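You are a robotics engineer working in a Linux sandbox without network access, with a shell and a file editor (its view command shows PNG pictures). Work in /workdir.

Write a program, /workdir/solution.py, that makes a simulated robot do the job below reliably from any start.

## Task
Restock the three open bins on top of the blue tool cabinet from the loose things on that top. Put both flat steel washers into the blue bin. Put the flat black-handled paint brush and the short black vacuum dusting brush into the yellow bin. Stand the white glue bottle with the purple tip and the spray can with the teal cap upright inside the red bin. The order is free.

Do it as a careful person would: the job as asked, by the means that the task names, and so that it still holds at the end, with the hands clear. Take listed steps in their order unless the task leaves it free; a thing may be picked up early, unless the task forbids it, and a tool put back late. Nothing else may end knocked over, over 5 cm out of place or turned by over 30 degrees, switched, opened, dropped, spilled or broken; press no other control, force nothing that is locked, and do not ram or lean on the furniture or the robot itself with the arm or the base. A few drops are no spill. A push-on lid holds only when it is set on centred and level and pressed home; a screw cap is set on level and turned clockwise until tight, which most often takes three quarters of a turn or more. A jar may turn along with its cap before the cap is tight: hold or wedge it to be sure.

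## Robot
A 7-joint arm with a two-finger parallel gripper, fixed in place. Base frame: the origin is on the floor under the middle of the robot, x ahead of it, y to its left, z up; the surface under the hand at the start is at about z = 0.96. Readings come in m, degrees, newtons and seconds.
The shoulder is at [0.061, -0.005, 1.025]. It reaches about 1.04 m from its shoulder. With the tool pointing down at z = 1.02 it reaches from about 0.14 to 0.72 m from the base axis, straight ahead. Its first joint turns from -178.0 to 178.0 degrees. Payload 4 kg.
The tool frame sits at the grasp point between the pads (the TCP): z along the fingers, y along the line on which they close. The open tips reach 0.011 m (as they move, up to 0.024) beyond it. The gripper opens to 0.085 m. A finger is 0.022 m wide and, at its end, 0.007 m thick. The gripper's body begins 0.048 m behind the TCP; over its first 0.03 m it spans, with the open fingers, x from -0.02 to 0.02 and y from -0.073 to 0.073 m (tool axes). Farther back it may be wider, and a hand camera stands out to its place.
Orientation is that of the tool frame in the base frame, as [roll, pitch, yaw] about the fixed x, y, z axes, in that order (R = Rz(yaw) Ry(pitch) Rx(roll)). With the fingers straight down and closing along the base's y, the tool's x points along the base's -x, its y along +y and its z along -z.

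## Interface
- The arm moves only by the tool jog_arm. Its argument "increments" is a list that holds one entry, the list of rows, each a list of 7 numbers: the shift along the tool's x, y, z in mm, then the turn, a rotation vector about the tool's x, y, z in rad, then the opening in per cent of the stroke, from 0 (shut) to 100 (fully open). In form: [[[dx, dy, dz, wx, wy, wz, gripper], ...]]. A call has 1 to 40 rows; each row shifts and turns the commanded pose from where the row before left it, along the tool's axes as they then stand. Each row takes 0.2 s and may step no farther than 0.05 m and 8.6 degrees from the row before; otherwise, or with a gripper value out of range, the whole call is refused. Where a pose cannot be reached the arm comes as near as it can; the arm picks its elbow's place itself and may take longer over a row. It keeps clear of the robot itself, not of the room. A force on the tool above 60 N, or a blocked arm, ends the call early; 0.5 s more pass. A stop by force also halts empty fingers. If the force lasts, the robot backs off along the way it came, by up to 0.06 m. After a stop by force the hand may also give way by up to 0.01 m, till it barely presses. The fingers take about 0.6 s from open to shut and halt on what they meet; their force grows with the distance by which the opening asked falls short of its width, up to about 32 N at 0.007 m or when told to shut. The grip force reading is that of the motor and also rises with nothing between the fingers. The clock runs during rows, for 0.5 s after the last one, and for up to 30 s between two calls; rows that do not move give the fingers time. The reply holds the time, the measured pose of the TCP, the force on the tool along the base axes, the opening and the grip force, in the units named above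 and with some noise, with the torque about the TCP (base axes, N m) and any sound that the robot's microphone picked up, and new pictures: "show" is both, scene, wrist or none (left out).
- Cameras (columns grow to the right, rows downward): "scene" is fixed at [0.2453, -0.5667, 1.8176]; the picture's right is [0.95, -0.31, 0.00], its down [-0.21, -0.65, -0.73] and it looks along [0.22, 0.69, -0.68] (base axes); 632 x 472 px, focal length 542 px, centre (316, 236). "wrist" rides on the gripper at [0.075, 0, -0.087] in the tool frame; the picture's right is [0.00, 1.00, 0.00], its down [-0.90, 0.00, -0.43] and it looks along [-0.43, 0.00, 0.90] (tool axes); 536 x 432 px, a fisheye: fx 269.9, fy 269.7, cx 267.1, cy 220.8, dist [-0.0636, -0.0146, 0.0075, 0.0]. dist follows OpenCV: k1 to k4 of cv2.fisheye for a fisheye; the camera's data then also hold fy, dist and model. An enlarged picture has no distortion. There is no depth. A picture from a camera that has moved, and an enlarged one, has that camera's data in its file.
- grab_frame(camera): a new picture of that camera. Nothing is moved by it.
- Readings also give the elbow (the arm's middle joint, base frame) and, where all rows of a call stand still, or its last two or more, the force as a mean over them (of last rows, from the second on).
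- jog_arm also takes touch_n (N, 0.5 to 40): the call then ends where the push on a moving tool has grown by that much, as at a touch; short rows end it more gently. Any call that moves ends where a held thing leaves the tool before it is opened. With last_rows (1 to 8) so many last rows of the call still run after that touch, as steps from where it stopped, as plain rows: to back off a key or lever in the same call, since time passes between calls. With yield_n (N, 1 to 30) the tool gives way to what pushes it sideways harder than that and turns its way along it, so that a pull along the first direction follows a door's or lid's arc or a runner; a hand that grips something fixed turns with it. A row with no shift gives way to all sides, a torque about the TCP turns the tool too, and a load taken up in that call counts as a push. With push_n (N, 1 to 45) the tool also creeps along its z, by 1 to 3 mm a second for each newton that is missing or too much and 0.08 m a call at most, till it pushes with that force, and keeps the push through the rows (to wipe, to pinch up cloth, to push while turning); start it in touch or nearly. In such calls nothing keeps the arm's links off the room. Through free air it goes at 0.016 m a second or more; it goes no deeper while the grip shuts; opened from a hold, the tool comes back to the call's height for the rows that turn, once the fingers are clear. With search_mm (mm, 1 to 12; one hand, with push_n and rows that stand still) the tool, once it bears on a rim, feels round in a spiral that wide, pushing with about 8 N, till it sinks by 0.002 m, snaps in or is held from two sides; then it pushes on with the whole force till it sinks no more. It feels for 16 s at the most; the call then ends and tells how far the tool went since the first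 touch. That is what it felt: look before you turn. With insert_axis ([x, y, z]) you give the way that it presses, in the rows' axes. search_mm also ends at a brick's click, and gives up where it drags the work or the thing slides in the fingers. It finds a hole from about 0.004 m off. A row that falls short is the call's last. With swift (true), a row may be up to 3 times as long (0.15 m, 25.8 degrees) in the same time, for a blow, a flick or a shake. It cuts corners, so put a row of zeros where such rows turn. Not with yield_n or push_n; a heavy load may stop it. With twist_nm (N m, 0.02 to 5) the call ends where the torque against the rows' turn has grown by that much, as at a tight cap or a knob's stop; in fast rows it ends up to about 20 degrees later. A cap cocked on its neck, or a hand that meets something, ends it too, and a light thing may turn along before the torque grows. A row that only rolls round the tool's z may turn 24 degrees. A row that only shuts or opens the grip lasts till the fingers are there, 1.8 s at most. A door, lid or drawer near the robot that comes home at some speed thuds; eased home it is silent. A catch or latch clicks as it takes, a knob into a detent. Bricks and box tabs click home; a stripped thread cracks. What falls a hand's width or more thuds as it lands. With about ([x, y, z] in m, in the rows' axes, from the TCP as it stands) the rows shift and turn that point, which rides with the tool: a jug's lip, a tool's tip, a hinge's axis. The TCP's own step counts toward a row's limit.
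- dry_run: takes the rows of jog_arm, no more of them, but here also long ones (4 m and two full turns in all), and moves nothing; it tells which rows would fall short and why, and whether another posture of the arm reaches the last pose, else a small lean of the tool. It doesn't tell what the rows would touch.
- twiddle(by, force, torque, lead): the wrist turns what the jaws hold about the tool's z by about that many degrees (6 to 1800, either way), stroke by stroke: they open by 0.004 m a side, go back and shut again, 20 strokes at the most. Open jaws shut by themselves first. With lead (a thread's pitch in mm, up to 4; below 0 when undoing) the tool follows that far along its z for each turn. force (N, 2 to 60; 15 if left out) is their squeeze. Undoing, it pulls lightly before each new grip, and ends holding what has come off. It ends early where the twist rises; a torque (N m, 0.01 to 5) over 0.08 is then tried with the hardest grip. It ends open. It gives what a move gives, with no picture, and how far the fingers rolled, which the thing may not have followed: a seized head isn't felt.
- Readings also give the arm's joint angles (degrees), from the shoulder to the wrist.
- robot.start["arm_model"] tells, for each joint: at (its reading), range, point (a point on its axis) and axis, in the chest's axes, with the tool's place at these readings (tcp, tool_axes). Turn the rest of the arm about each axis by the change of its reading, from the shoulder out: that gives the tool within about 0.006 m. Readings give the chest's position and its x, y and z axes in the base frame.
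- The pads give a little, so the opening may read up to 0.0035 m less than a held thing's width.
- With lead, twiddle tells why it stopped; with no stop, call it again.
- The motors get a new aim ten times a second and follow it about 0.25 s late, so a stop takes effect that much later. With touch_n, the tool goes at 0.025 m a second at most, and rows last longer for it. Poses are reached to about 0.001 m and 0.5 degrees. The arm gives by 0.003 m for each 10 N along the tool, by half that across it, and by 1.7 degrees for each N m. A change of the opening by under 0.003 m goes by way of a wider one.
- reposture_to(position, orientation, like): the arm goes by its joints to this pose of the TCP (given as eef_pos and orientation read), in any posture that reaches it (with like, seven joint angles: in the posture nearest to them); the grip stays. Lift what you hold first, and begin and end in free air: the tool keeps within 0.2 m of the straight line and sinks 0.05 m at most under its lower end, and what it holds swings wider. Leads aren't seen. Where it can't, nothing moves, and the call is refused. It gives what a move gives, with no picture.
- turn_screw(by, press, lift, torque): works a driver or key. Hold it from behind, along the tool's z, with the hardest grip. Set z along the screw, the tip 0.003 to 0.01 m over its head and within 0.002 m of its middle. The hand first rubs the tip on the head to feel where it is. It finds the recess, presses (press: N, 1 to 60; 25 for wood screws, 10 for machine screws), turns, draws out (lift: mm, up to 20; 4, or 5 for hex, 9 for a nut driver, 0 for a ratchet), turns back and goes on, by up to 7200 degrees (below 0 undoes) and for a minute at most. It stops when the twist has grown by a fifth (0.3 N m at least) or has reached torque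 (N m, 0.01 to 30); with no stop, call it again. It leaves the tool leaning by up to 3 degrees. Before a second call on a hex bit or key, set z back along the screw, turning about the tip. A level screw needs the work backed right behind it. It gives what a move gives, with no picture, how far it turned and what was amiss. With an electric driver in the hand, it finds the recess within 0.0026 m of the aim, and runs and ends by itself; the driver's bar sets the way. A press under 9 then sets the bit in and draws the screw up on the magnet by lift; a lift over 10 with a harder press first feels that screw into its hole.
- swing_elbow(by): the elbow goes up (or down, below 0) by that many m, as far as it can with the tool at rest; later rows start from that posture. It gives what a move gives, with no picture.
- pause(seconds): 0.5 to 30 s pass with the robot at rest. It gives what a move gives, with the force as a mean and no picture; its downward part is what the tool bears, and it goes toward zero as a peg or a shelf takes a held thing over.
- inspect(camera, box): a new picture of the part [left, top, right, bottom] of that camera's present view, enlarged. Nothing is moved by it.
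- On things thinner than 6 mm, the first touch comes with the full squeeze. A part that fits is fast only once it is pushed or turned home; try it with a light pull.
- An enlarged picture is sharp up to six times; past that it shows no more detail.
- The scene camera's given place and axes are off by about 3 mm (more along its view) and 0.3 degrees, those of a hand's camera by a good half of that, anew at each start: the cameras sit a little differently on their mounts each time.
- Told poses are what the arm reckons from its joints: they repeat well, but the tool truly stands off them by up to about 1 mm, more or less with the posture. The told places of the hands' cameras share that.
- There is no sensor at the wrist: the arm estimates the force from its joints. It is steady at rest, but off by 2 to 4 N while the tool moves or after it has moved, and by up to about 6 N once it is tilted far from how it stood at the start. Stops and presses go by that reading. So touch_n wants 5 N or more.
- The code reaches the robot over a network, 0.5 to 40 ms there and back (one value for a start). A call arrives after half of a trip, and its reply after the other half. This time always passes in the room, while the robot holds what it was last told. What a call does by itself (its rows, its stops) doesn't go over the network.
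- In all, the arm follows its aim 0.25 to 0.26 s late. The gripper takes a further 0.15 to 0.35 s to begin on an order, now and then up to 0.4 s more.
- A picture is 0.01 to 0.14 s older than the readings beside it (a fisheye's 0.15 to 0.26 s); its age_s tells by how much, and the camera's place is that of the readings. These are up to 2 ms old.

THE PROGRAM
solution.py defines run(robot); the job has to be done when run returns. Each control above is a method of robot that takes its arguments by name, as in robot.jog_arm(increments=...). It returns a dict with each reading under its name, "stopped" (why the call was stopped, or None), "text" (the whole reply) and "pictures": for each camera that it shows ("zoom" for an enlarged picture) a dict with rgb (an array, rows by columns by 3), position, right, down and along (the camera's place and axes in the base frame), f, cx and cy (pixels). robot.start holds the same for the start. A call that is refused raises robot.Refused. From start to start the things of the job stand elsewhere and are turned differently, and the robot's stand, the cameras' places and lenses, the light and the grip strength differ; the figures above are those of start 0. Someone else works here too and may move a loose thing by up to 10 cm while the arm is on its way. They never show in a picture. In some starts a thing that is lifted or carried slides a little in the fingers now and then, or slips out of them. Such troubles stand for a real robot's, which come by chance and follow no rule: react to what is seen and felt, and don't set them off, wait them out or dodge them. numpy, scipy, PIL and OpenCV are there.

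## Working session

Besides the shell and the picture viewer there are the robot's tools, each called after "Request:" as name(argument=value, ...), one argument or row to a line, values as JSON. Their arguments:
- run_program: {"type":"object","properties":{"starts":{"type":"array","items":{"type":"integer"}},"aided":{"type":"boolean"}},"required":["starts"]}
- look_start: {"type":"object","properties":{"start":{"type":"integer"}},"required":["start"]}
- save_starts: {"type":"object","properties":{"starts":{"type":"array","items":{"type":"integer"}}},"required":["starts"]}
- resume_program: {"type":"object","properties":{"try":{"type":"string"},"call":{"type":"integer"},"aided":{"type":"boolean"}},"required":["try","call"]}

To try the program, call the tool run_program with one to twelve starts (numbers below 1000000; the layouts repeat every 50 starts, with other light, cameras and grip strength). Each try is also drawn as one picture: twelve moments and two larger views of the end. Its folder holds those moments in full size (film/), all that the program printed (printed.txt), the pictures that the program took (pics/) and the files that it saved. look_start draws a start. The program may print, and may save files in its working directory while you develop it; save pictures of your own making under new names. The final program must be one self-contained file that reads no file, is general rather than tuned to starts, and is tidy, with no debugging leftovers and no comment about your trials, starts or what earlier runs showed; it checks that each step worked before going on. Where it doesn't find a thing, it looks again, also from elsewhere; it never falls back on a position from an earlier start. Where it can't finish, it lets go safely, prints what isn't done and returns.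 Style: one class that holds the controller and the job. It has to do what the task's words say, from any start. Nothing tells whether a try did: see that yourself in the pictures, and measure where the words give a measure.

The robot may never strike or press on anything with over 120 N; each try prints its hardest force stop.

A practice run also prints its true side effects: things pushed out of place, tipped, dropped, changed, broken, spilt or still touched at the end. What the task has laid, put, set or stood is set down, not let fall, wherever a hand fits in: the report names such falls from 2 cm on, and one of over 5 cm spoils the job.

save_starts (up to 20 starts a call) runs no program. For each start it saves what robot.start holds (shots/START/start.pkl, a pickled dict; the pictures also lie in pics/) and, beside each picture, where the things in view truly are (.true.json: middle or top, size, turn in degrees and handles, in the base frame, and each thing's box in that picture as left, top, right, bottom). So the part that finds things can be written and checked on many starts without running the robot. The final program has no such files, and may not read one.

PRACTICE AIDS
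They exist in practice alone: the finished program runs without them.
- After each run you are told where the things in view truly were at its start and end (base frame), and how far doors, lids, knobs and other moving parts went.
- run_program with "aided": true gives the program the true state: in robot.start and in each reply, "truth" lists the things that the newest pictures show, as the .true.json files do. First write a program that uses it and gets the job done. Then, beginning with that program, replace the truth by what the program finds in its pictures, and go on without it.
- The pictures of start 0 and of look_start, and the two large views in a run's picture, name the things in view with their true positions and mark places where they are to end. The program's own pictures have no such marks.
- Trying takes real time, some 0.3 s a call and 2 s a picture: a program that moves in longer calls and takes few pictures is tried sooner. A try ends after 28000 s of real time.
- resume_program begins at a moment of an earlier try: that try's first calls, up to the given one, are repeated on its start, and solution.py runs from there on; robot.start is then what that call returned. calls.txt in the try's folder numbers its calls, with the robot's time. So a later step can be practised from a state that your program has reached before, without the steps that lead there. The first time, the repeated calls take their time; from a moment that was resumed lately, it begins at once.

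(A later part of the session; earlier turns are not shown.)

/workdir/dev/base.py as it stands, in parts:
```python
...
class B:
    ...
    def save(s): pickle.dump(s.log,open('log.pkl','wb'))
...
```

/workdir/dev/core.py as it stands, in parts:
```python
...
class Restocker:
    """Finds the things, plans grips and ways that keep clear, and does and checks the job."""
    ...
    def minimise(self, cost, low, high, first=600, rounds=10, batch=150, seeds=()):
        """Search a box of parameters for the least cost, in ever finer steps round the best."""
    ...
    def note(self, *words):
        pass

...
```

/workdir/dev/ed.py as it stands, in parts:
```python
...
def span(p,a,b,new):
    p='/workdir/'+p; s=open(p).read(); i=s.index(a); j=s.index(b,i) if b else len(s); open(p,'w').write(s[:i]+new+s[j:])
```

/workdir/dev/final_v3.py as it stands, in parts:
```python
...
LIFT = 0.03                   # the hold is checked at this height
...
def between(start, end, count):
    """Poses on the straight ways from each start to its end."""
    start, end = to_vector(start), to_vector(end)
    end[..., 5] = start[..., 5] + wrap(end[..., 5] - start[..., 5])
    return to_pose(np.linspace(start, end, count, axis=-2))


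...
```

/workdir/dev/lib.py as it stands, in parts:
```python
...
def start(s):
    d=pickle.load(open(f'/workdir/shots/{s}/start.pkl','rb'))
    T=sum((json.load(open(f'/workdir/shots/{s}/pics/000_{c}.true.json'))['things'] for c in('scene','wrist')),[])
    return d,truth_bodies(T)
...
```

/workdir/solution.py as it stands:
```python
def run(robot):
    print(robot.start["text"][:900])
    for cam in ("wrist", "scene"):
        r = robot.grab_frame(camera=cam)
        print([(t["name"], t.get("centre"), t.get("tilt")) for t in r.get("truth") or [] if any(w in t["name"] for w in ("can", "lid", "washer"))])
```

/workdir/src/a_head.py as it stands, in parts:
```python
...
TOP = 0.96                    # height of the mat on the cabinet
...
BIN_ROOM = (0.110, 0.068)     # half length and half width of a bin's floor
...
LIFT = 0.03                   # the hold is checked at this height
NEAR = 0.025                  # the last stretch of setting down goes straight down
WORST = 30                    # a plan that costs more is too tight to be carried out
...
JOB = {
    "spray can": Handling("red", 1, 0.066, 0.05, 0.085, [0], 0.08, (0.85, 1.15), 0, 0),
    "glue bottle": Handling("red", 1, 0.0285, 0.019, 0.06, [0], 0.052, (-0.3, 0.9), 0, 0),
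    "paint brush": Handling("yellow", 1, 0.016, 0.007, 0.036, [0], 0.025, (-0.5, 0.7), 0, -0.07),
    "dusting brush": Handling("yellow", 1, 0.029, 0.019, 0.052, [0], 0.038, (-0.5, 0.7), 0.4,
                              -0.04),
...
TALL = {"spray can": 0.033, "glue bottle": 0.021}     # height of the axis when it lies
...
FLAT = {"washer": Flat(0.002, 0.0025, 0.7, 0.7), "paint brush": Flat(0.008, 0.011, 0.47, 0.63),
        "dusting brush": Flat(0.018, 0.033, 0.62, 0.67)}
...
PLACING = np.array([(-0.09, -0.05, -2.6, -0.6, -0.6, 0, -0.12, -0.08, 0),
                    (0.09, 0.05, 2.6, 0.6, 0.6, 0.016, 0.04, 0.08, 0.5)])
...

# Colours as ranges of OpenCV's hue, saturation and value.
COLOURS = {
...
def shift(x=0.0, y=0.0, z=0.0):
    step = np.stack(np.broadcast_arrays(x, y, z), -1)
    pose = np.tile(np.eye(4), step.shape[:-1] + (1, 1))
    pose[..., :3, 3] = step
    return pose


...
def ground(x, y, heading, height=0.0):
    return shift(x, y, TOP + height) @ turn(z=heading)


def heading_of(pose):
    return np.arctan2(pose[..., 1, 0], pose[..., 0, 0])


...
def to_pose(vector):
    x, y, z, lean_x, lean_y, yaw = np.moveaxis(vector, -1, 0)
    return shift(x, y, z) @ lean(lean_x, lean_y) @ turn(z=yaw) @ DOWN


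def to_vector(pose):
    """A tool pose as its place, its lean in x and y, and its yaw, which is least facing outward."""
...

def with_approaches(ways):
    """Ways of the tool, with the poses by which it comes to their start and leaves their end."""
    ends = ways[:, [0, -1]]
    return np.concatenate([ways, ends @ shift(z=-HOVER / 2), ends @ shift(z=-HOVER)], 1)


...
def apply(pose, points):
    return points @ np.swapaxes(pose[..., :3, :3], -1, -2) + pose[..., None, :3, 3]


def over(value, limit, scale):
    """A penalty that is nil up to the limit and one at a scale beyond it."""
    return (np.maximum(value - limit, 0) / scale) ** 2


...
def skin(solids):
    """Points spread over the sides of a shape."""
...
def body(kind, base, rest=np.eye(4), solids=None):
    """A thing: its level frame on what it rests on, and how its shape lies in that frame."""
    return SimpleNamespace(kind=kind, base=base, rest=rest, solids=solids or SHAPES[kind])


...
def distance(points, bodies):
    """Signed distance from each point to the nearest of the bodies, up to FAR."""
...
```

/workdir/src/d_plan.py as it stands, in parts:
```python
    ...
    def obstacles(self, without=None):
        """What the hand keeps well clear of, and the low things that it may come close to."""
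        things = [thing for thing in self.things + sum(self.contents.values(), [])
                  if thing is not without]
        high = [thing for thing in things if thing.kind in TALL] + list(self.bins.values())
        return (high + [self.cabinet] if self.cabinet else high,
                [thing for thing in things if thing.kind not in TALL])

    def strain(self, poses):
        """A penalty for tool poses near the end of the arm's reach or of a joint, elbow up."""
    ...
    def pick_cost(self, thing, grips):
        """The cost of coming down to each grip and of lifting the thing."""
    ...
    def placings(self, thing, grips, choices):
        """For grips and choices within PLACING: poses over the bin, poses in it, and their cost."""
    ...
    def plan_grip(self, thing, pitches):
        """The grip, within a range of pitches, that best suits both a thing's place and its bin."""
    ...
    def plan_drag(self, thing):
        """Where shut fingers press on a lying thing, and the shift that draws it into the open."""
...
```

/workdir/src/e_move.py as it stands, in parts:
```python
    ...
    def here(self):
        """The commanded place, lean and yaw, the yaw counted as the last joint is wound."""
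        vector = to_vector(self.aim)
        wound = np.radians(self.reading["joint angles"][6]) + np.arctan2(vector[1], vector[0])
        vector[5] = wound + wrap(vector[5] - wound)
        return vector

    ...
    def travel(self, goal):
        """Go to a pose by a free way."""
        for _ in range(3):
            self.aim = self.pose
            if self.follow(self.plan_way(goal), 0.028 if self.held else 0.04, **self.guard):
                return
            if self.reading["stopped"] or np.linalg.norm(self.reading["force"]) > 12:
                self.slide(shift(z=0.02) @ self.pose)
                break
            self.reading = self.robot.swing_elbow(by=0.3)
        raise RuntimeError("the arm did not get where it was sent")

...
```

```bash
cd /workdir; cp dev/final_v3.py solution.py; cat dev/wstat.py; for r in 031 032 033 037 038 039 040 041 047 048 049; do echo -n "$r n=$(ls -d runs/${r}_* | wc -l): "; cat runs/${r}_*/printed.txt | grep -E "slip|slid" | sed 's/Looking again: the //; s/ out of the fingers.//; s/ in the fingers.//' | sort | uniq -c | tr -s ' \n' ' '; echo; done; cat dev/tail_wash.py | head -60
```

```text
import glob,re,sys
for d in sorted(glob.glob('/workdir/runs/'+sys.argv[1])):
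    L=open(d+'/notes.txt').read().split('\n'); out=[]; kind=None; cur=None
    for line in L:
        m=re.search(r'\] plan (.*?) \[',line)
        if m: kind=m[1]
        m=re.match(r'#(\d+) jog_arm (\d+) .* t ([\d.]+) \[(.*?)\].* w ([\d.]+) ([\d.]+) q',line)
        if not m or kind!='washer': continue
        w,f,t=float(m[5]),float(m[6]),float(m[3]); z=float(m[4].split(',')[2])
        if cur is None and 0.0224<w<0.025 and f>3: cur=[t,f,w]
        elif cur and 'left the tool' in line:
            out.append(f"X({cur[1]:.0f}N w{cur[2]*1e3:.1f} {t-cur[0]:.0f}s z{z:.2f})"); cur=None
        elif cur and w>0.027: out.append(f"ok({cur[1]:.0f}N)"); cur=None
    print(d[-12:-8]+d[-3:],*out)
031 n=8:  1 washer slipped 
032 n=11:  1 glue bottle slipped 2 spray can slid 2 washer slipped 
033 n=10:  1 paint brush slipped 1 spray can slipped 5 washer slipped 
037 n=12:  1 paint brush slipped 9 washer slipped 
038 n=12:  1 glue bottle slipped 1 paint brush slipped 1 spray can slipped 4 washer slipped 
039 n=4:  1 0.25 ok/3/23.0 c!washer slipped o/3/23.0 p!grip on the wash/0/0.0 1 0.25 ok/6/23.1 p!washer slipped o/0/0.0 p!washer slipped o/0/0.0 1 0.25 p!washer slipped o/0/0.0 p!washer slipped o/0/0.0 p!washer slipped o/0/0.0 1 0.45 p!washer slipped o/0/0.0 ok/3/23.1 p!washer slipped o/0/0.0 1 0.45 p!washer slipped o/0/0.0 p!grip on the wash/0/0.0 ok/7/23.2 1 0.45 p!washer slipped o/0/0.0 p!grip on the wash/0/0.0 p!washer slipped o/0/0.0 1 0.65 ok/4/23.8 p!washer slipped o/0/0.0 p!grip on the wash/0/0.0 1 0.65 p!grip on the wash/0/0.0 p!washer slipped o/0/0.0 p!washer slipped o/0/0.0 
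040 n=6:  1 preamble the paint brush slipped out of the fingers 1 preamble the washer slipped out of the fingers 10 washer slipped 
041 n=8:  1 glue bottle slipped 2 paint brush slipped 2 washer slipped 
047 n=9:  1 spray can slid 2 washer slipped 
048 n=12:  2 glue bottle slipped 1 paint brush slipped 1 spray can slipped 10 washer slipped 
049 n=3:  1 glue bottle slipped 2 paint brush slipped 3 spray can slid 


class Dev(Logged):
    def run(s):
        s.survey(); out={}
        for i in range(12):
            sq=[0.0215,0.0195,0.016][i%3]
            JOB['washer']=JOB['washer']._replace(squeeze=[0.0255,0.0215,sq][:2+(i%3>0)])
            ws=[t for t in s.things if t.kind=='washer' and not s.bin_of(t)]
            if not ws: s.survey(); ws=[t for t in s.things if t.kind=='washer']
            hi=s.obstacles()[0]
            th=max(ws,key=lambda t:distance(t.base[None,:3,3]+(0,0,0.05),hi)[0]); st='a'; f=0
            try:
                grip,ch=s.approach(th); st='p'; s.pick(th,grip); f=s.reading['finger_force']
                (gate,),_,_=s.placings(th,grip[None],ch[None])
                gate=shift(-0.13)@gate
                for k in range(2):
                    st=f'c{k}'; s.travel(gate); s.travel(shift(z=LIFT)@s.held.origin)
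                st='ok'; s.put_back(); s.things.append(th)
            except RuntimeError as e:
                st+='!'+str(e)[11:16]
                if s.held: s.put_back()
                s.survey()
            out.setdefault(sq,[]).append(f'{st}/{f:.0f}')
        for k,v in out.items(): print(k,*v)
```

```bash
cd /workdir; for r in 031 032 033 037 041 047 049; do python3 dev/wstat.py "${r}_*"; done | grep X; echo; for r in 031 032 033 037 041 047 049; do python3 dev/wstat.py "${r}_*"; done | grep -o -E 'ok\([0-9]+N|X\([0-9]+N' | sort | uniq -c | tr -s ' \n' ' '; echo; grep -n "plan washer" runs/049_start2004/notes.txt; tail -32 runs/049_start2004/notes.txt | grep jog | cut -c1-190
```

```text
031_173 ok(6N) X(9N w23.4 6s z1.13) ok(9N)
032_181 ok(7N) X(4N w23.7 2s z1.01) ok(9N)
032_185 X(8N w24.1 6s z1.16) ok(3N) ok(6N)
033_187 X(6N w24.0 7s z1.13) ok(4N) ok(4N)
033_192 X(4N w23.2 5s z1.12) ok(5N) ok(6N)
033_193 X(7N w24.0 5s z1.13) ok(6N) ok(8N)
033_198 ok(6N) X(5N w24.1 5s z1.16) X(4N w23.3 5s z1.16) ok(6N)
037_204 X(17N w23.2 2s z1.01) X(17N w24.0 9s z1.09) ok(17N)
037_205 X(16N w24.1 1s z0.99) ok(18N) ok(15N)
037_208 X(9N w23.7 5s z1.13) X(7N w23.1 5s z1.16) ok(8N) X(6N w23.1 10s z1.08)
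037_210 X(9N w23.5 8s z1.14) X(9N w23.3 5s z1.12) X(10N w24.0 9s z1.08)
041_219 X(7N w23.7 10s z1.07) ok(8N) ok(5N)
041_247 ok(9N) X(7N w24.1 9s z1.08) ok(6N)
47_s034 X(6N w23.2 4s z1.05) ok(8N) ok(7N)
/047t30 X(9N w23.5 7s z1.13) ok(8N) ok(8N)

 1 X(10N 1 X(16N 2 X(17N 3 X(4N 1 X(5N 3 X(6N 4 X(7N 1 X(8N 5 X(9N 5 ok(10N 3 ok(11N 7 ok(12N 2 ok(13N 1 ok(14N 4 ok(15N 2 ok(16N 2 ok(17N 1 ok(18N 1 ok(20N 2 ok(3N 11 ok(4N 13 ok(5N 15 ok(6N 21 ok(7N 22 ok(8N 6 ok(9N 
295:    [33] plan washer [1.359, 0.0, 0.0, 0.0, 0.038, 0.018, 0.708, 0.141, 0.189, 0.0, -0.055, -0.046, 0.11] 6.6
313:    [39] plan washer [1.526, 0.0, 0.0, 0.0, 0.029, 0.027, 1.336, 0.093, -0.004, 0.0, -0.035, 0.0, 0.104] 0.28
361:    [42] plan washer [0.0, 0.0, 0.0, 0.0, -0.052, 0.002, 0.599, 0.021, 0.021, 0.002, -0.002, 0.013, 0.097] 16.93
379:    [46] plan washer [-0.244, 0.0, 0.0, 0.0, -0.04, 0.0, 0.597, 0.058, 0.003, 0.0, -0.004, -0.001, 0.077] 0.2
#202 jog_arm 10 {'touch_n': 6} t 329.6 [0.4331, -0.0757, 0.9828] [180.0, 0.0, -14.4] F [-0.7, -1.3, 0.1] w 0.0376 0.1 q [-4, 14, 9, 103, -2, 63, 0] stopped in row 8: the force on the tool ch
#203 jog_arm 3  t 330.7 [0.4332, -0.0757, 0.9828] [180.0, -0.1, -14.4] F [-0.5, -0.7, 2.2] w 0.0376 0.4 q [-4, 14, 9, 103, -2, 63, 0]  
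#204 jog_arm 3  t 333.3 [0.4338, -0.0758, 0.9839] [180.0, -0.1, -14.4] F [-0.4, -0.5, 5.6] w 0.0244 0.0 q [-4, 14, 9, 103, -2, 64, 0]  
#205 jog_arm 3  t 334.4 [0.4338, -0.0759, 0.984] [180.0, -0.1, -14.4] F [-1.0, 0.4, 5.0] w 0.0241 10.6 q [-4, 14, 9, 103, -2, 64, 0]  
#206 jog_arm 8  t 336.5 [0.4337, -0.0757, 1.0137] [180.0, -0.1, -14.4] F [0.6, -1.1, 0.6] w 0.0241 10.6 q [-4, 12, 9, 99, -2, 69, 0]  
#207 jog_arm 16  t 341.1 [0.6619, 0.0289, 1.1348] [177.3, -4.9, 34.5] F [0.2, 0.5, 0.1] w 0.0231 9.3 q [2, 41, 0, 31, 0, 103, 32]  
#208 jog_arm 27 {'touch_n': 8} t 347.0 [0.6656, 0.03, 1.0146] [178.5, -3.1, 34.4] F [0.5, -0.6, 0.8] w 0.0231 9.6 q [2, 41, -1, 53, 0, 83, 32]  
#209 jog_arm 22 {'touch_n': 6} t 351.8 [0.6654, 0.0293, 0.9889] [178.5, -3.1, 34.4] F [-0.9, -1.0, 1.1] w 0.0231 9.4 q [2, 41, -1, 57, 0, 78, 32] stopped in row 21: the force on the tool cha
#210 jog_arm 3  t 353.3 [0.6654, 0.0293, 0.9888] [178.5, -3.1, 34.4] F [-0.4, -0.1, -0.1] w 0.03 0.2 q [2, 41, -1, 57, 0, 78, 32]  
#211 jog_arm 15  t 356.8 [0.6608, 0.0277, 1.1339] [177.4, -5.1, 34.5] F [1.0, -0.3, -0.2] w 0.03 0.1 q [2, 40, -1, 32, 0, 102, 32]  
#212 jog_arm 8  t 358.9 [0.645, 0.0351, 1.2195] [179.8, -25.2, 3.7] F [0.8, 0.6, 1.5] w 0.03 0.1 q [5, 21, 4, 54, -2, 80, 1]  
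#213 jog_arm 3  t 361.1 [0.646, 0.0349, 1.2193] [179.8, -25.1, 3.7] F [0.8, 0.0, 1.6] w 0.0851 0.0 q [5, 21, 4, 54, -2, 80, 1]  
#217 jog_arm 8  t 363.5 [0.4366, 0.0288, 1.2686] [-180.0, -25.5, 4.1] F [0.0, -0.9, 0.9] w 0.0851 0.1 q [6, -7, 2, 78, 0, 84, 0]  
```

```bash
cd /workdir; python3 dev/ev.py '031_*' '032_*' '033_*' '037_*' '041_*' '047_*' 2>&1 | grep -E "slid|fell" | cut -c1-420
```

```text
== 031_start173 grip 32: #175 heard: thud; #175 washer fell [67, 37, -30] tilt 0>0 d188 w22
== 031_start177 grip 26: #135 paint slid [4, 1, -21] tilt 0>0 d35 w28
== 031_start197 grip 26: #99 paint moved [-12, -65, 0] tilt 0>0 d30 w36; #152 paint slid [6, 3, -22] tilt 0>0 d34 w28
== 032_start175 grip 33: #44 can slid [-25, 0, 19] tilt 0>0 d72 w66; #47 can slid [3, 0, -3] tilt 0>0 d67 w66; #115 glue slid [-13, -2, 27] tilt 0>1 d93 w14
== 032_start178 grip 22: #98 paint slid [-1, 0, 3] tilt 0>3 d205 w18
== 032_start179 grip 35: #129 paint slid [5, 1, -22] tilt 0>0 d44 w28
== 032_start180 grip 37: #48 can moved [327, 90, 148] tilt 0>0 d384 w66; #123 paint slid [6, 3, -22] tilt 0>0 d44 w28
== 032_start181 grip 24: #129 paint slid [6, 0, -23] tilt 0>0 d56 w28; #176 washer fell [-4, 6, 0] tilt 1>0 d53 w21
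== 032_start182 grip 24: #106 paint fell [-1, -1, -7] tilt 23>0 d31 w25; #127 paint slid [7, -1, -23] tilt 0>0 d37 w28
== 032_start183 grip 22: #127 paint slid [3, -1, -21] tilt 0>0 d49 w28
== 032_start185 grip 24: #45 can slid [-16, 0, 14] tilt 0>0 d70 w65; #48 can slid [6, 0, -7] tilt 0>1 d44 w65; #169 paint slid [9, 3, -22] tilt 0>0 d35 w29; #193 heard: thud; #193 washer fell [67, -25, -30] tilt 0>0 d211 w21
== 032_start186 grip 33: #120 paint slid [9, -1, -21] tilt 0>0 d38 w28
== 033_start187 grip 24: #149 heard: thud; #149 washer fell [158, 148, -26] tilt 0>0 d298 w21; #211 bin moved [-7, 5, 0] tilt 0>0 d68 w0
== 033_start188 grip 44: #46 can slid [-3, -1, 3] tilt 0>0 d284 w66; #105 paint slid [-1, -1, 4] tilt 0>7 d50 w18; #132 paint slid [6, 3, -24] tilt 0>0 d32 w28
== 033_start189 grip 33: #46 heard: thud, thud; #46 can fell [108, 124, -78] tilt 0>90 d199 w0; #82 can moved [-38, -78, 0] tilt 90>90 d172 w0; #135 can moved [11, 25, 0] tilt 90>90 d68 w0; #143 can moved [3, 24, 0] tilt 90>90 d60 w0; #151 can moved [-15, -49, 0] tilt 90>90 d136 w0; #318 can fell [-28, 5, 0] tilt 90>90 d79 w0; #351 glue slid [16, 0, -16] tilt 0>0 d107 w66
== 033_start192 grip 20: #70 glue slid [-13, 0, 19] tilt 0>1 d94 w28; #104 paint fell [14, 10, -157] tilt 23>0 d106 w0; #181 paint slid [8, -2, -21] tilt 0>0 d47 w29; #205 heard: thud; #205 washer fell [44, 0, -30] tilt 0>0 d195 w21
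== 033_start193 grip 27: #150 heard: thud; #150 washer fell [24, -65, -30] tilt 0>180 d141 w20
== 033_start194 grip 34: #127 paint slid [8, 6, -22] tilt 0>0 d35 w27
== 033_start196 grip 40: #45 can slid [-1, -2, 0] tilt 0>0 d355 w66; #92 paint moved [-68, -70, 0] tilt 0>0 d39 w36
== 033_start198 grip 24: #108 paint slid [0, 1, -3] tilt 3>0 d28 w18; #187 heard: thud; #187 washer fell [3, -2, -30] tilt 0>0 d172 w21; #231 heard: thud; #231 washer fell [21, 8, -30] tilt 0>180 d179 w21
== 037_start200 grip 32: #70 glue slid [-2, -1, 7] tilt 0>0 d289 w29
== 037_start201 grip 21: #119 paint slid [3, 2, -13] tilt 0>0 d43 w28
== 037_start202 grip 44: #116 dust moved [3, 8, 0] tilt 91>91 d28 w27; #136 washer moved [25, 59, 0] tilt 0>0 d28 w38; #159 washer slid [3, 0, 0] tilt 0>26 d261 w24
== 037_start204 grip 43: #130 paint slid [7, 0, -18] tilt 0>0 d36 w28; #207 heard: thud; #207 washer fell [4, 1, -148] tilt 21>0 d25 w20
== 037_start206 grip 41: #122 dust slid [1, 0, 3] tilt 89>92 d29 w27
== 037_start207 grip 45: #128 paint slid [4, 1, -19] tilt 0>0 d37 w28
== 037_start208 grip 25: #99 heard: thud; #99 paint fell [-5, 1, -29] tilt 0>0 d197 w0; #198 heard: thud; #198 washer fell [37, 31, -31] tilt 0>0 d162 w20; #251 heard: thud; #251 washer fell [36, -121, -19] tilt 0>113 d172 w20; #252 washer moved [2, -8, -11] tilt 113>180 d280 w85; #298 bin moved [-3, 1, 0] tilt 0>0 d48 w30; #342 heard: thud; #342 washer fell [8, -1, -148] tilt 10>0 d29 w20
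== 037_start209 grip 38: #124 paint slid [9, 5, -19] tilt 0>0 d41 w28
== 037_start210 grip 22: #122 paint slid [5, 2, -21] tilt 0>0 d51 w28; #146 heard: thud; #146 washer fell [289, 180, -26] tilt 0>0 d364 w20; #199 heard: thud; #199 washer fell [66, -113, -29] tilt 0>176 d182 w19; #244 heard: thud; #244 washer fell [0, -2, -149] tilt 166>180 d32 w20
== 041_start219 grip 26: #71 glue fell [-11, -54, -30] tilt 1>0 d190 w0; #196 heard: thud; #196 washer fell [1, -3, -145] tilt 9>0 d42 w24
== 041_start221 grip 24: #139 paint slid [7, 3, -22] tilt 0>0 d39 w28
== 041_start228 grip 35: #102 heard: thud; #102 paint fell [-6, 0, -29] tilt 0>0 d127 w0
== 041_start243 grip 21: #103 heard: thud; #103 paint fell [2, 9, -29] tilt 0>0 d186 w0; #174 paint slid [2, 1, -15] tilt 0>0 d52 w28; #176 paint slid [0, 0, -5] tilt 0>0 d49 w28; #180 dust moved [-14, -7, -10] tilt 112>91 d146 w38
== 041_start247 grip 34: #150 paint slid [7, 0, -20] tilt 0>0 d42 w28; #203 heard: thud; #203 washer fell [5, 0, -147] tilt 13>0 d27 w22
== 041_start271 grip 20: #71 glue slid [-6, 0, 13] tilt 0>0 d93 w29; #138 paint slid [4, -2, -21] tilt 0>0 d37 w28
== 041_start321 grip 21: #139 paint slid [5, 2, -22] tilt 0>0 d37 w28
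== 047_start1016 grip 45: #135 paint slid [4, 1, -19] tilt 0>0 d36 w28
== 047_start1034 grip 25: #73 glue slid [-3, -1, 4] tilt 1>1 d243 w29; #103 paint slid [0, 0, 3] tilt 10>5 d107 w18; #154 washer fell [-4, -3, -31] tilt 0>0 d61 w21
== 047_start1038 grip 36: #119 dust slid [-10, 0, 29] tilt 91>91 d102 w18; #146 paint slid [5, 2, -22] tilt 0>0 d67 w28
== 047_start1067 grip 32: #139 paint slid [9, 3, -19] tilt 0>0 d35 w28
== 047_start1093 grip 31: #73 glue slid [-2, -1, 2] tilt 0>0 d293 w29; #129 paint slid [6, 2, -22] tilt 0>0 d44 w29; #184 washer moved [-55, 8, 0] tilt 0>0 d28 w38
== 047_start17 grip 22: #100 paint moved [29, -42, 0] tilt 0>0 d76 w36; #151 paint slid [6, 4, -23] tilt 0>0 d55 w27
== 047_start30 grip 41: #150 washer moved [1, 50, 0] tilt 0>0 d28 w38; #175 heard: thud; #175 washer fell [161, -68, -26] tilt 0>0 d261 w21; #244 bin moved [3, -1, 0] tilt 0>0 d51 w26
== 047_start4 grip 22: #43 can slid [-15, 0, 12] tilt 0>0 d70 w65; #46 can slid [6, 0, -6] tilt 1>1 d42 w65; #180 paint slid [4, 0, -22] tilt 0>0 d37 w28
```

```bash
cd /workdir; cat > solution.py <<'EOF'
import numpy as np
def run(robot):
    for still in (0, 0, 1, 1):
        for sign in (1, -1):
            a = robot.jog_arm(increments=[[[0, sign * 45, 0, 0, 0, 0, 100]] * 5 + [[0] * 6 + [100]] * still])
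            b = robot.pause(seconds=1.5)
            print(still, a["clock"], b["clock"], (1000 * (np.array(a["eef_pos"]) - b["eef_pos"])).round(1))
EOF
```

```text
(no output)
```

Request:
resume_program(
  try="048_start2004",
  call=1,
)

```text
start 2004: the program ran to its end; ended at 40 s after 16 calls; force stops 0; side effects: none; picture: runs/051_start2004/film.png
truly, at the start (base frame, m): washer middle [0.631, -0.08, 0.961], turned 148.0 degrees; parts bin middle [0.707, 0.03, 1.022], turned -90.0 degrees; washer middle [0.407, -0.076, 0.961], turned -70.0 degrees; black-handled paint brush middle [0.581, 0.15, 0.966], turned -90.0 degrees; parts bin middle [0.707, 0.25, 1.022], turned -90.0 degrees; black dusting brush attachment middle [0.508, 0.252, 0.979], turned -87.0 degrees; glue bottle middle [0.513, -0.102, 1.047], turned 66.0 degrees; parts bin top [0.715, -0.217, 0.964], turned 94.0 degrees; contact cleaner can middle [0.442, -0.217, 1.041], turned 21.0 degrees; lid middle [0.442, -0.217, 1.113], turned 21.0 degrees
truly, at the end (base frame, m): washer middle [0.631, -0.08, 0.961], turned 148.0 degrees; parts bin middle [0.707, 0.03, 1.022], turned -90.0 degrees; washer middle [0.407, -0.076, 0.961], turned -70.0 degrees; black-handled paint brush middle [0.581, 0.15, 0.966], turned -90.0 degrees; parts bin middle [0.707, 0.25, 1.022], turned -90.0 degrees; black dusting brush attachment middle [0.508, 0.252, 0.979], turned -87.0 degrees; glue bottle middle [0.513, -0.102, 1.047], turned 66.0 degrees; parts bin top [0.715, -0.217, 0.964], turned 94.0 degrees; contact cleaner can middle [0.442, -0.217, 1.041], turned 21.0 degrees; lid middle [0.442, -0.217, 1.113], turned 21.0 degrees; parts bin middle [0.715, -0.217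, 1.022], turned 94.0 degrees
0 9.1 11.1 [-0.1  0.  -0.1]
0 13.3 15.3 [ 0.2 -0.1 -0.2]
0 17.6 19.6 [-0.1  0.4  0.4]
0 21.8 23.8 [ 0.  -0.1 -0.1]
1 26.3 28.3 [0.  0.1 0. ]
1 30.1 32.2 [-0.1  0.3  0.1]
1 33.9 35.9 [-0.2 -0.5  0. ]
1 38.3 40.3 [ 0.   0.  -0.1]
```

```bash
cd /workdir; cp dev/final_v3.py solution.py; cat dev/tplan.py; grep -n "note(" src/*.py | cut -c1-170; nproc
```

```text
import os; os.environ['OMP_NUM_THREADS']=os.environ['OPENBLAS_NUM_THREADS']='1'
from lib import *
LAY=pickle.load(open('lay.pkl','rb'))
def one(s):
    d,T=start(s); R=Restocker(types.SimpleNamespace(start=d))
    cab,bins,things=LAY[s]
    R.cabinet=body('cabinet',cab.base); R.bins={c:body('bin',b.base) for c,b in bins.items()}; R.things=[body(t.kind,t.base,t.rest) for t in things]
    R.contents['yellow']=[body('other',R.bins['yellow'].base@shift(-0.002,-0.042,0.004),solids=[(0,0,0.006,0.095,0.0075,0.006,0)])]
    t0=time.time(); out=[]
    for kind in [k for k in JOB if k[0] in os.environ.get("K","sgpdw")]:
        for th in [t for t in R.things if t.kind==kind]:
            th.base0=th.base; N=[]; R.note=lambda *a:N.append(a)
            grip,ch,c=R.plan_grip(th)
            gate,spot,pc=R.placings(th,grip[None],ch[None]); hi,lo=R.obstacles(th)
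            r1=R.room(th.base@grip,JOB[kind].come,hi); r2=R.room(np.concatenate([spot,between(shift(z=NEAR)@spot[0],gate[0],20)]),JOB[kind].go,hi,apply(np.linalg.inv(grip)@th.rest,skin(th.solids))).min()
            th.base=spot[0]@np.linalg.inv(grip)
            out.append(f"{kind[0]} c{c:.1f} p{np.degrees(N[-1][2][1]):.0f} y{np.degrees(to_vector(th.base0@grip)[5]):.0f},{np.degrees(to_vector(spot[0])[5]):.0f} r{r1*1000:.0f}/{r2*1000:.0f}"+('' if kind in TALL else f" t{np.degrees(np.arccos(min(1,th.base[2,2]))):.0f} h{(th.base[2,3]-0.964)*1000:.0f}"))
            th.base=ground(*th.base[:2,3],heading_of(th.base),0.004)
    return f"{s} {time.time()-t0:.0f}s "+' | '.join(out)
if __name__=='__main__':
    from multiprocessing import Pool
    for r in Pool(2).imap(one,[int(a) for a in sys.argv[1:]] or range(50)): print(r,flush=True)
src/b_see.py:161:        self.note("bin", colour, [round(float(f[1]), 2) for f in fits])
src/b_see.py:167:        self.note("tall", kind, misfit)
src/b_see.py:171:            self.note("lying", kind, other)
src/b_see.py:230:        self.note("flat", kind, colour, [round(float(f.score), 2) for f in self.distinct(found)[:3]])
src/b_see.py:251:                self.note("contents", colour, x, y, length, width)
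src/b_see.py:300:    def note(self, *words):
src/c_look.py:54:                self.note("ADD", thing.kind, thing.base[:3, 3], np.degrees(heading_of(thing.base)))
src/c_look.py:63:        self.note("BIN", colour, base[:2, 3], np.degrees(heading_of(base)))
src/c_look.py:110:        self.note("refit", colour, misfit)
src/c_look.py:119:        self.note("ends", colour, *gaps)
src/c_look.py:142:            self.note("round", thing.kind, before, after, misfit, np.linalg.norm((base - thing.base)[:2, 3]))
src/c_look.py:144:                self.note("MOVED", thing.kind)
src/d_plan.py:122:        self.note("plan", thing.kind, best.round(3).tolist(), round(cost, 2))
src/d_plan.py:181:        self.note("drag", thing.kind, best, cost)
src/d_plan.py:230:        self.note("way", best.round(3).tolist(), trouble(best[None], 25)[0].round(2))
src/f_job.py:39:            self.note("DOUBT", thing.kind)
src/f_job.py:48:        self.note("raise", thing.kind, choice, cost)
src/f_job.py:105:        self.note("sag", seen, sags[np.abs(np.ptp(project(view, cap)[0], axis=1) - seen).argmin()])
src/f_job.py:117:            self.note("placing", choice, _)
src/f_job.py:183:                self.note("TROUBLE", trouble)
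2
```

```bash
cd /workdir; grep -B1 -E "swing_elbow" runs/0{31,32,33,37,40,41,47,49}_*/notes.txt | cut -c1-260 | head -20; grep -E "short" runs/0{31,32,33,37,40,41,47,49}_*/notes.txt | wc -l;  grep -c MOVED runs/0{31,32,33,37,40,41,47,49}_*/notes.txt | grep -v ":0"; grep -h "\] round" runs/0{41,47,49}_*/notes.txt | awk '{print $5}' | sort -n | awk '{a[NR]=$1} END{print NR, a[int(NR/2)], a[int(NR*.9)], a[int(NR*.97)], a[NR]}'; sed -n '/def plan_way/,$p' src/d_plan.py | head -3; sed -n '/def pick/,/def stow/p' src/f_job.py
```

```text
0
runs/033_start189/notes.txt:3
runs/037_start208/notes.txt:1
1330 0.071 0.14 0.3 0.6
    def plan_way(self, goal):
        """Waypoints (place, lean and yaw) on which the hand and its load get to the goal freely."""
        def ways(tries):
    def pick(self, thing, grip):
        job, goal = JOB[thing.kind], thing.base @ grip
        if thing.kind in ("washer", "paint brush"):
            self.touch_down(shift(z=-0.001) @ goal)
            self.slide(shift(z=-0.0008) @ self.aim)
        else:
            self.slide(goal, pace=0.005, touch_n=8)
        for opening in job.squeeze:
            self.set_fingers(opening)
        if not self.holds(thing.kind) or self.reading["gripper_width"] > job.width + 0.007:
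            self.set_fingers(job.come)
            self.slide(goal @ shift(z=-HOVER))
            raise RuntimeError(f"the grip on the {thing.kind} failed")
        self.things = [other for other in self.things if other is not thing]
        self.held = body(thing.kind, np.linalg.inv(grip), thing.rest)
        self.held.origin = goal
        self.slide(shift(z=LIFT) @ goal, pace=0.006)
        if self.sag() > 0.01:
            raise RuntimeError(f"the {thing.kind} slid in the fingers")

    def sag(self):
        """How far a held can has slid down in the fingers: its cap then looks smaller."""
        if self.held.kind != "spray can":
            return 0
        view, sags = self.glance(), np.arange(0, 0.06, 0.001)
        cap = apply(self.pose @ self.held.base @ shift(z=-sags), ring(0.033, 0.171))
        seen = (colour_mask(view, "teal").sum(0) > 5).sum()
        self.note("sag", seen, sags[np.abs(np.ptp(project(view, cap)[0], axis=1) - seen).argmin()])
        return sags[np.abs(np.ptp(project(view, cap)[0], axis=1) - seen).argmin()]

    def place(self, thing, grip, choice):
        def placings(tries):
            return self.placings(thing, np.tile(grip, (len(tries), 1, 1)), tries)

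        job = JOB[thing.kind]
        for _ in range(4):
            choice, _ = self.minimise(lambda tries: placings(tries)[2], *PLACING, 300, 12, 100,
                                      [choice])
            (gate,), (spot,), _ = placings(choice[None])
            self.note("placing", choice, _)
            self.travel(gate)
            if thing.kind in TALL and self.look_round([self.glance(), self.glance("scene")]):
                continue
            near = shift(z=NEAR) @ spot
            if self.slide(near, pace=0.005, touch_n=8):
                self.touch_down(shift(z=-choice[5]) @ spot)
            elif self.pose[2, 3] - self.sag() > spot[2, 3] + 0.01:
                self.slide(gate)
                continue
            self.stowed.append(body(thing.kind, self.pose @ self.held.base))
            self.held = None
            self.set_fingers(job.go)
            self.slide(max(near, self.aim, key=lambda pose: pose[2, 3]), gate, pace=0.012)
            return
        raise RuntimeError(f"the {thing.kind} does not go into the {job.bin} bin")

    def stow(self, thing):
```

```bash
cd /workdir; cat dev/tail_can.py dev/tail_fall.py; grep -l "pop" runs/*/notes.txt | while read f; do echo $f; grep -B3 -m1 "pop" $f | grep jog | cut -c1-250; done; sed -n 40,50p runs/038_start319/calls.txt
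```

```text
def run(robot):
    R=Restocker(robot); R.cabinet=None
    def tru(r): 
        T={t['name']:t for t in r.get('truth') or [] if 'centre' in t}
        return T.get('contact cleaner can'),T.get('lid'),T.get('glue bottle')
    R.look_from(np.array([0.45,-0.15,0.96])); c,l,g=tru(robot.grab_frame(camera='wrist'))
    R.things=[body('glue bottle',ground(*g['centre'][:2],0))] if g else []
    out=[]
    for i in range(14):
        th=body('spray can',ground(*c['centre'][:2],0))
        sp=np.linspace(-1.2,1.2,25); G=R.grips('spray can',sp,0.85,0,0); k=(R.pick_cost(th,G)+0.01*sp**2).argmin(); goal=th.base@G[k]
        if i==0: R.things.append(th); R.travel(goal@shift(z=-HOVER),STROKE); R.things.pop()
        R.slide(goal,pace=0.01); R.set_fingers(0); o=[]; bad=False
        for poses,pace in (([shift(z=0.03)@goal],0.006),([shift(z=0.145)@goal],0.022),([shift(0.2,0,0.145)@goal],0.022),([shift(z=0.145)@goal],0.022),([shift(z=0.035)@goal],0.005)):
            R.slide(*poses,pace=pace); r=R.reading; c,l,g=tru(r)
            s=round(1000*(r['eef_pos'][2]-c['centre'][2]-0.040)) if c else None
            o.append(str(s)+''.join(' '+x[7:] for x in r['text'].split('\n') if 'heard' in x))
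            if not c or c['tilt']>20 or not R.holds('spray can') or 'pop' in r['text']: bad=True; break
        if bad or abs(s)>1: out.append(f"{i}:{','.join(o)} tilt {c and c['tilt']}")
        if bad: 
            c,l,g=tru(robot.pause(seconds=2)); out.append(str([(t['centre'],t['tilt']) for t in (c,l) if t])+f" w{r['gripper_width']}"); break
        R.touch_down(goal); R.set_fingers(STROKE); c,l,g=tru(R.reading)
    print(i+1,'cycles',' | '.join(out))


class Dev(Logged):
    def run(s):
        s.survey()
        rng=np.random.default_rng(int(s.robot.start['pictures']['scene']['rgb'].sum()))
        kind=KIND
        try:
            if kind=='glue bottle': s.stow([t for t in s.things if t.kind=='spray can'][0])
            th=[t for t in s.things if t.kind==kind][0]
            grip,_=s.approach(th); s.pick(th,grip)
            hi,lo=s.obstacles(); A=rng.uniform(-np.pi,np.pi,60); F=ground(*th.base[:2,3],0)
            room=distance(apply(F@turn(z=A)@lying(0.05),skin(th.solids)),hi).min(-1)
            inside=(abs((np.linalg.inv(s.cabinet.base)@F@turn(z=A)@shift(0.17))[:,:2,3])<MAT).all(1)
            G=shift(z=0.035)@F@turn(z=A)@turn(y=0.6)@turn(z=-A)@turn(z=heading_of(th.base))@grip
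            k=np.argmax(np.minimum(room,0.005)+np.minimum(s.room(G,STROKE,hi),0.005)-0.01*np.maximum(s.strain(G),1)+inside)
            s.slide(G[k]); s.held=None; s.set_fingers(STROKE); s.slide(shift(z=0.1)@s.aim)
            print('toppled toward',round(np.degrees(A[k])))
        except RuntimeError as e: print('preamble',e)
        real=s.is_done; s.is_done=lambda t: t.kind!=kind or real(t)
        for _ in range(3):
            try: s.work(dict.fromkeys(JOB,0)); break
            except RuntimeError as e:
                print(e)
                if s.held: s.put_back()
KIND='spray can'
runs/022_start108/notes.txt
#38 jog_arm 14 {'touch_n': 8} t 46.4 [0.5078, -0.2116, 1.081] [-179.9, -48.8, 23.2] F [0.8, 0.6, 1.8] w 0.0851 0.0 q [-20, 17, 42, 105, -64, 73, 110]  
#39 jog_arm 3  t 48.5 [0.5081, -0.2113, 1.0809] [179.7, -48.9, 23.5] F [1.2, 1.7, 1.1] w 0.0655 22.5 q [-20, 17, 42, 105, -65, 72, 111]  
#40 jog_arm 7  t 50.4 [0.5076, -0.2118, 1.1113] [180.0, -48.9, 23.3] F [-0.8, 1.7, 0.2] w 0.0661 22.1 q [-19, 15, 42, 101, -62, 74, 105]  ['heard: pop']
runs/029_start126/notes.txt
#83 jog_arm 6  t 93.2 [0.4293, -0.1499, 1.11] [179.8, -13.5, -1.2] F [-0.9, 2.9, 0.1] w 0.0 23.0 q [-2, 2, 26, 94, -7, 72, 28]  
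#84 jog_arm 14 {'touch_n': 8} t 95.6 [0.438, -0.1505, 1.0766] [179.8, -13.5, -1.2] F [-2.1, 2.0, 0.6] w 0.0 23.7 q [-2, 4, 26, 99, -8, 66, 29] stopped in row 10: the force on the tool changed by as much as was asked; the commanded pose now lies on th
40 50.9 s grab_frame
41 51.0 s grab_frame
42 52.4 s jog_arm
43 53.9 s jog_arm
44 55.8 s jog_arm
45 55.9 s grab_frame
46 58.5 s jog_arm
47 60.5 s jog_arm
48 60.5 s grab_frame
49 60.5 s inspect
50 62.1 s jog_arm
```

```bash
cd /workdir; cp -r src dev/src_v3; python3 - <<'EOF'
import sys; sys.path.insert(0,'dev'); from ed import *
sub('src/a_head.py','''def with_approaches(ways):''','''def stations(ways, count):
    """Evenly spaced poses on ways that are given by their waypoints, and the ways' lengths."""
    legs = np.diff(ways, axis=1)
    lengths = np.linalg.norm(legs * (1, 1, 1, 0.2, 0.2, 0.15), axis=-1)[:, None] + 1e-9
    total = lengths.sum(-1, keepdims=True)
    gone = np.linspace(0, 1, count + 1)[1:, None] * total
    shares = np.clip((gone - lengths.cumsum(-1)) / lengths + 1, 0, 1)
    return to_pose(ways[:, :1] + shares @ legs), total.ravel()


def with_approaches(ways):''')
span('src/d_plan.py','    def plan_way(self, goal):',None,'''    def clearance(self, poses):
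        """The room round the hand at each pose, and how high its load is, which may droop."""
        (high, low), opening = self.obstacles(), max(self.opening, self.reading["gripper_width"])
        room = self.room(poses, opening, high)
        if not self.held:
            return room, 0 * room
        load = apply(poses @ self.held.base @ self.held.rest, skin(self.held.solids))
        load[..., 2] -= 0.15 * np.linalg.norm(load[..., :2] - poses[..., None, :2, 3], axis=-1)
        height = load[..., 2].min(-1) - TOP
        near = np.minimum(distance(load, high), distance(load, low) + 0.012).min(-1)
        return np.min([room, near, height + 0.008], axis=0), height

    def way_costs(self, ways, count):
        """How badly ways with the same ends lack room or reach, and how long and high they are."""
        (poses, length), ends = stations(ways, count), to_pose(ways[0, [0, -1]])
        gone = np.linalg.norm(poses[..., None, :3, 3] - ends[:, :3, 3], axis=-1)
        wanted = (self.clearance(ends)[0] + 0.1 * np.maximum(gone - 0.04, 0)).min(-1)
        room, height = self.clearance(poses)
        trouble = (over(np.minimum(wanted, 0.025) - room, 0.001, 0.004)
                   + np.maximum(self.strain(poses) - (self.strain(ends) * (gone < 0.1)).max(-1), 0))
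        risk = 50 * np.maximum(height - LOW, 0)
        if self.held:
            if self.held.kind in TALL:
                trouble += over(1 - (poses @ self.held.base)[..., 2, 2], 0.002, 0.02)
            for colour, box in self.bins.items():
                local = apply(np.linalg.inv(box.base), poses[..., :3, 3])
                above = (np.abs(local[..., :2]) - 0.015 < BIN_ROOM).all(-1) & (height > LOW)
                risk += above * (4 if colour == JOB[self.held.kind].bin else 8)
        return trouble.max(1), length * (1 + risk.mean(1))

    def plan_way(self, start, goal):
        """Waypoints (place, lean and yaw) on which the hand gets from a start to a goal freely.

        A load stays low as far as the first of them, and then goes over a wall by a short hop.
        """
        def ways(tries):
            points = np.tile(ends[[0, 0, 0, 1, 1]], (len(tries), 1, 1))
            detour = tries.reshape(-1, 3, 4)
            points[:, 1:3] += detour[:, :1, 3:] * (ends[1] - ends[0]) * (1, 1, 0, 1, 1, 1)
            points[:, 1:3, :3] += detour[:, :1, :3]
            points[:, 2:4, :3] += detour[:, 1:, :3]
            points[:, 2:4, 3:5] += detour[:, 1:, 3:] * outward
            return points

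        def cost(tries):
            return sum(self.way_costs(ways(tries), 36))

        def trouble(choice):
            return self.way_costs(ways(choice[None]), 120)[0][0]

        ends = np.array([start, to_vector(goal)])
        outward = ends[:, :2] / np.linalg.norm(ends[:, :2], axis=1, keepdims=True)
        bounds, runs = DETOURS.copy(), [(0, 0, 0, 0)]
        if self.held:
            runs += [(x, 0, 0, 1) for x in (-0.14, -0.19, -0.24)]
        else:
            bounds[:, :4] = 0
        rises = np.maximum(np.r_[TOP, 1.07:1.34:0.03][:, None] - ends[:, 2], 0)
        seeds = np.array([(*run, 0, 0, first, leaning, 0, 0, second, leaning)
                          for run in runs for first, second in rises for leaning in (0, 0.2)])
        best = seeds[cost(seeds).argmin()]
        if self.held or trouble(best) > 0.05:
            best, _ = self.minimise(cost, *bounds, 150, 16, 60, seeds)
        self.note("way", best.round(3).tolist(), trouble(best).round(2), cost(best[None])[0].round(2))
        if trouble(best) > 6:
            raise RuntimeError("there is no free way for the hand")
        return ways(best[None])[0, 1:]

''')
sub('src/a_head.py','''# Colours as ranges''','''# The choices of a way: the shift of the end of its low run and the share of the way that this
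# covers, then the shift and the outward lean of a waypoint over that end and of one over the goal.
DETOURS = np.array([(-0.28, -0.15, 0, 0, *(-0.15, -0.15, 0, -0.3) * 2),
                    (0.1, 0.15, 0.02, 1, *(0.1, 0.15, 0.25, 0.6) * 2)])

# Colours as ranges''')
sub('src/a_head.py','''NEAR = 0.025 ''','''LOW = 0.045                   # a load goes higher than this only where it has to
NEAR = 0.025 ''')
sub('src/e_move.py','self.plan_way(goal)','self.plan_way(self.here(), goal)')
EOF
cat > dev/tcarry.py <<'EOF'
import os; os.environ['OMP_NUM_THREADS']=os.environ['OPENBLAS_NUM_THREADS']='1'
from lib import *
LAY=pickle.load(open('/workdir/dev/lay.pkl','rb'))
def setup(s):
    d,T=start(s); R=Restocker(types.SimpleNamespace(start=d))
    cab,bins,things=LAY[s]
    R.cabinet=body('cabinet',cab.base); R.bins={c:body('bin',b.base) for c,b in bins.items()}; R.things=[body(t.kind,t.base,t.rest) for t in things]
    R.contents['yellow']=[body('other',R.bins['yellow'].base@shift(-0.002,-0.042,0.004),solids=[(0,0,0.02,0.098,0.0105,0.02,0)])]
    return R
def plans(s):
    R=setup(s); out=[]
    for kind in JOB:
        for th in [t for t in R.things if t.kind==kind]:
            grip,ch,c=R.plan_grip(th,JOB[kind].pitch)
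            if kind in FLAT and (c>8 or R.pick_cost(th,grip[None])[0]>1.5):
                _,mv,dc=R.plan_drag(th)
                if dc<WORST: th.base=mv@th.base; grip,ch,c=R.plan_grip(th,JOB[kind].pitch)
            ch,_=R.minimise(lambda t:R.placings(th,np.tile(grip,(len(t),1,1)),t)[2],*PLACING,300,12,100,[ch])
            gate,spot,pc=R.placings(th,grip[None],ch[None])
            out.append((body(kind,th.base,th.rest),grip,gate[0],spot[0],[body(t.kind,t.base,t.rest) for t in R.things if t is not th],c))
            th.base=spot[0]@np.linalg.inv(grip); th.base=ground(*th.base[:2,3],heading_of(th.base),0.004)
    return out
if __name__=='__main__':
    from multiprocessing import Pool
    pickle.dump(Pool(2).map(plans,range(50)),open('/workdir/dev/carries.pkl','wb'))
EOF
cd dev; time python3 tcarry.py
```

```text
real	9m12.579s
user	15m58.695s
sys	0m24.694s
```

```bash
cd /workdir/dev; cat > tcarry2.py <<'EOF'
from tcarry import *
import importlib.util
sp=importlib.util.spec_from_file_location('old','/workdir/dev/final_v3.py'); old=importlib.util.module_from_spec(sp); sp.loader.exec_module(old)
P=pickle.load(open('/workdir/dev/carries.pkl','rb'))
def rows(a,wps,pace):
    pts=[a]
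    for w in wps:
        way=w-pts[-1]; sw=np.hypot(np.linalg.norm(way[3:5]),way[5])/min(0.11,4*pace)
        n=int(np.ceil(max(np.linalg.norm(way[:3])/pace,sw)-0.01)); pts+=[*np.linspace(pts[-1],w,5*n+1)[1:]]
    return to_pose(np.array(pts))
def one(s):
    R=setup(s); out=[]
    for th,grip,gate,spot,others,c in P[s]:
        R.things=others; R.held=body(th.kind,np.linalg.inv(grip),th.rest); R.opening=0; R.reading=dict(R.reading,gripper_width=JOB[th.kind].width)
        st=to_vector(shift(z=LIFT)@th.base@grip); N=[]; R.note=lambda *a:N.append(a)
        line=between(gate,shift(z=NEAR)@spot,13)[:11]
        door=line[np.cumprod(R.clearance(line[1:])[0]>0.009).sum()]
        t0=time.process_time()
        try: way=R.plan_way(st,door)
        except RuntimeError: print(s,th.kind,'NO WAY',N[-1]); continue
        t0=time.process_time()-t0
        Q=rows(st,way,0.028); room,h=R.clearance(Q); h=apply(Q@R.held.base@th.rest,skin(th.solids))[...,2].min(-1)-TOP
        ov=(abs(apply(np.linalg.inv(R.bins[JOB[th.kind].bin].base),Q[:,:3,3])[:,:2])<BIN_ROOM).all(1)
        dz=door[2,3]-spot[2,3]
        out.append((s,list(JOB).index(th.kind),N[-1][2],1000*room.min(),1000*h.max(),0.04*(h>0.055).sum(),0.04*((h>0.055)&ov).sum(),1000*dz,0.04*len(Q),t0,N[-1][3]))
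    return out
if __name__=='__main__':
    from multiprocessing import Pool
    A=np.array(sum(Pool(2).map(one,eval(sys.argv[1])),[])); np.save('carry.npy',A)
    np.set_printoptions(suppress=True,linewidth=200)
    print('trouble room maxh t_high t_over door t_all cpu cost')
    for k,kind in enumerate(JOB):
        B=A[A[:,1]==k][:,2:]; print(kind); print(np.percentile(B,[0,50,90,100],axis=0).round(2))
EOF
time python3 tcarry2.py "range(0,50,4)"
```

```text
trouble room maxh t_high t_over door t_all cpu cost
spray can
[[  0.    13.71 105.45   2.08   1.    45.     3.24   2.04   1.66]
 [  0.    22.48 154.95   2.92   1.48  45.     3.84   2.41   2.86]
 [  0.03  23.8  165.5    3.09   1.72  45.     5.12   2.95   3.2 ]
 [  0.06  24.03 173.33   4.28   1.72  45.     5.24   3.     4.07]]
glue bottle
[[  0.    13.62  96.25   1.52   0.6   45.     2.24   2.51   1.08]
 [  0.01  22.66 100.81   2.12   0.72  45.     3.84   2.88   1.45]
 [  0.03  23.67 160.15   2.56   1.16  45.     4.72   3.51   2.41]
 [  0.04  23.78 162.17   2.76   1.2   45.     5.24   3.84   2.53]]
paint brush
[[  0.     3.56 125.44   1.84   0.8   45.     2.24   2.27   1.62]
 [  0.     4.   147.51   2.92   1.36 105.     3.64   2.73   2.13]
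 [  0.17  10.73 163.23   4.85   1.92 135.     5.6    3.17   3.32]
 [  0.3   15.29 168.25   4.96   2.2  135.     5.64   3.44   3.61]]
dusting brush
[[  0.     7.98  86.05   1.8    0.6   45.     2.24   2.14   1.05]
 [  0.01  11.85  92.62   2.     0.8   45.     2.44   2.46   1.26]
 [  0.04  14.46 101.44   2.34   0.88  45.     2.84   2.98   1.37]
 [  0.08  15.29 109.13   2.4    1.08  55.     3.04   3.02   1.78]]
washer
[[  0.    10.98  89.64   1.4    0.56  45.     2.84   1.21   1.06]
 [  0.02  15.97 102.98   1.82   1.06  45.     3.74   1.52   1.54]
 [  0.04  17.66 155.96   2.84   1.32  45.     6.54   1.8    2.96]
 [  0.47  20.62 169.58   3.32   1.96  45.    10.04   1.95   3.5 ]]
real	1m37.979s
user	2m58.242s
sys	0m3.682s
```

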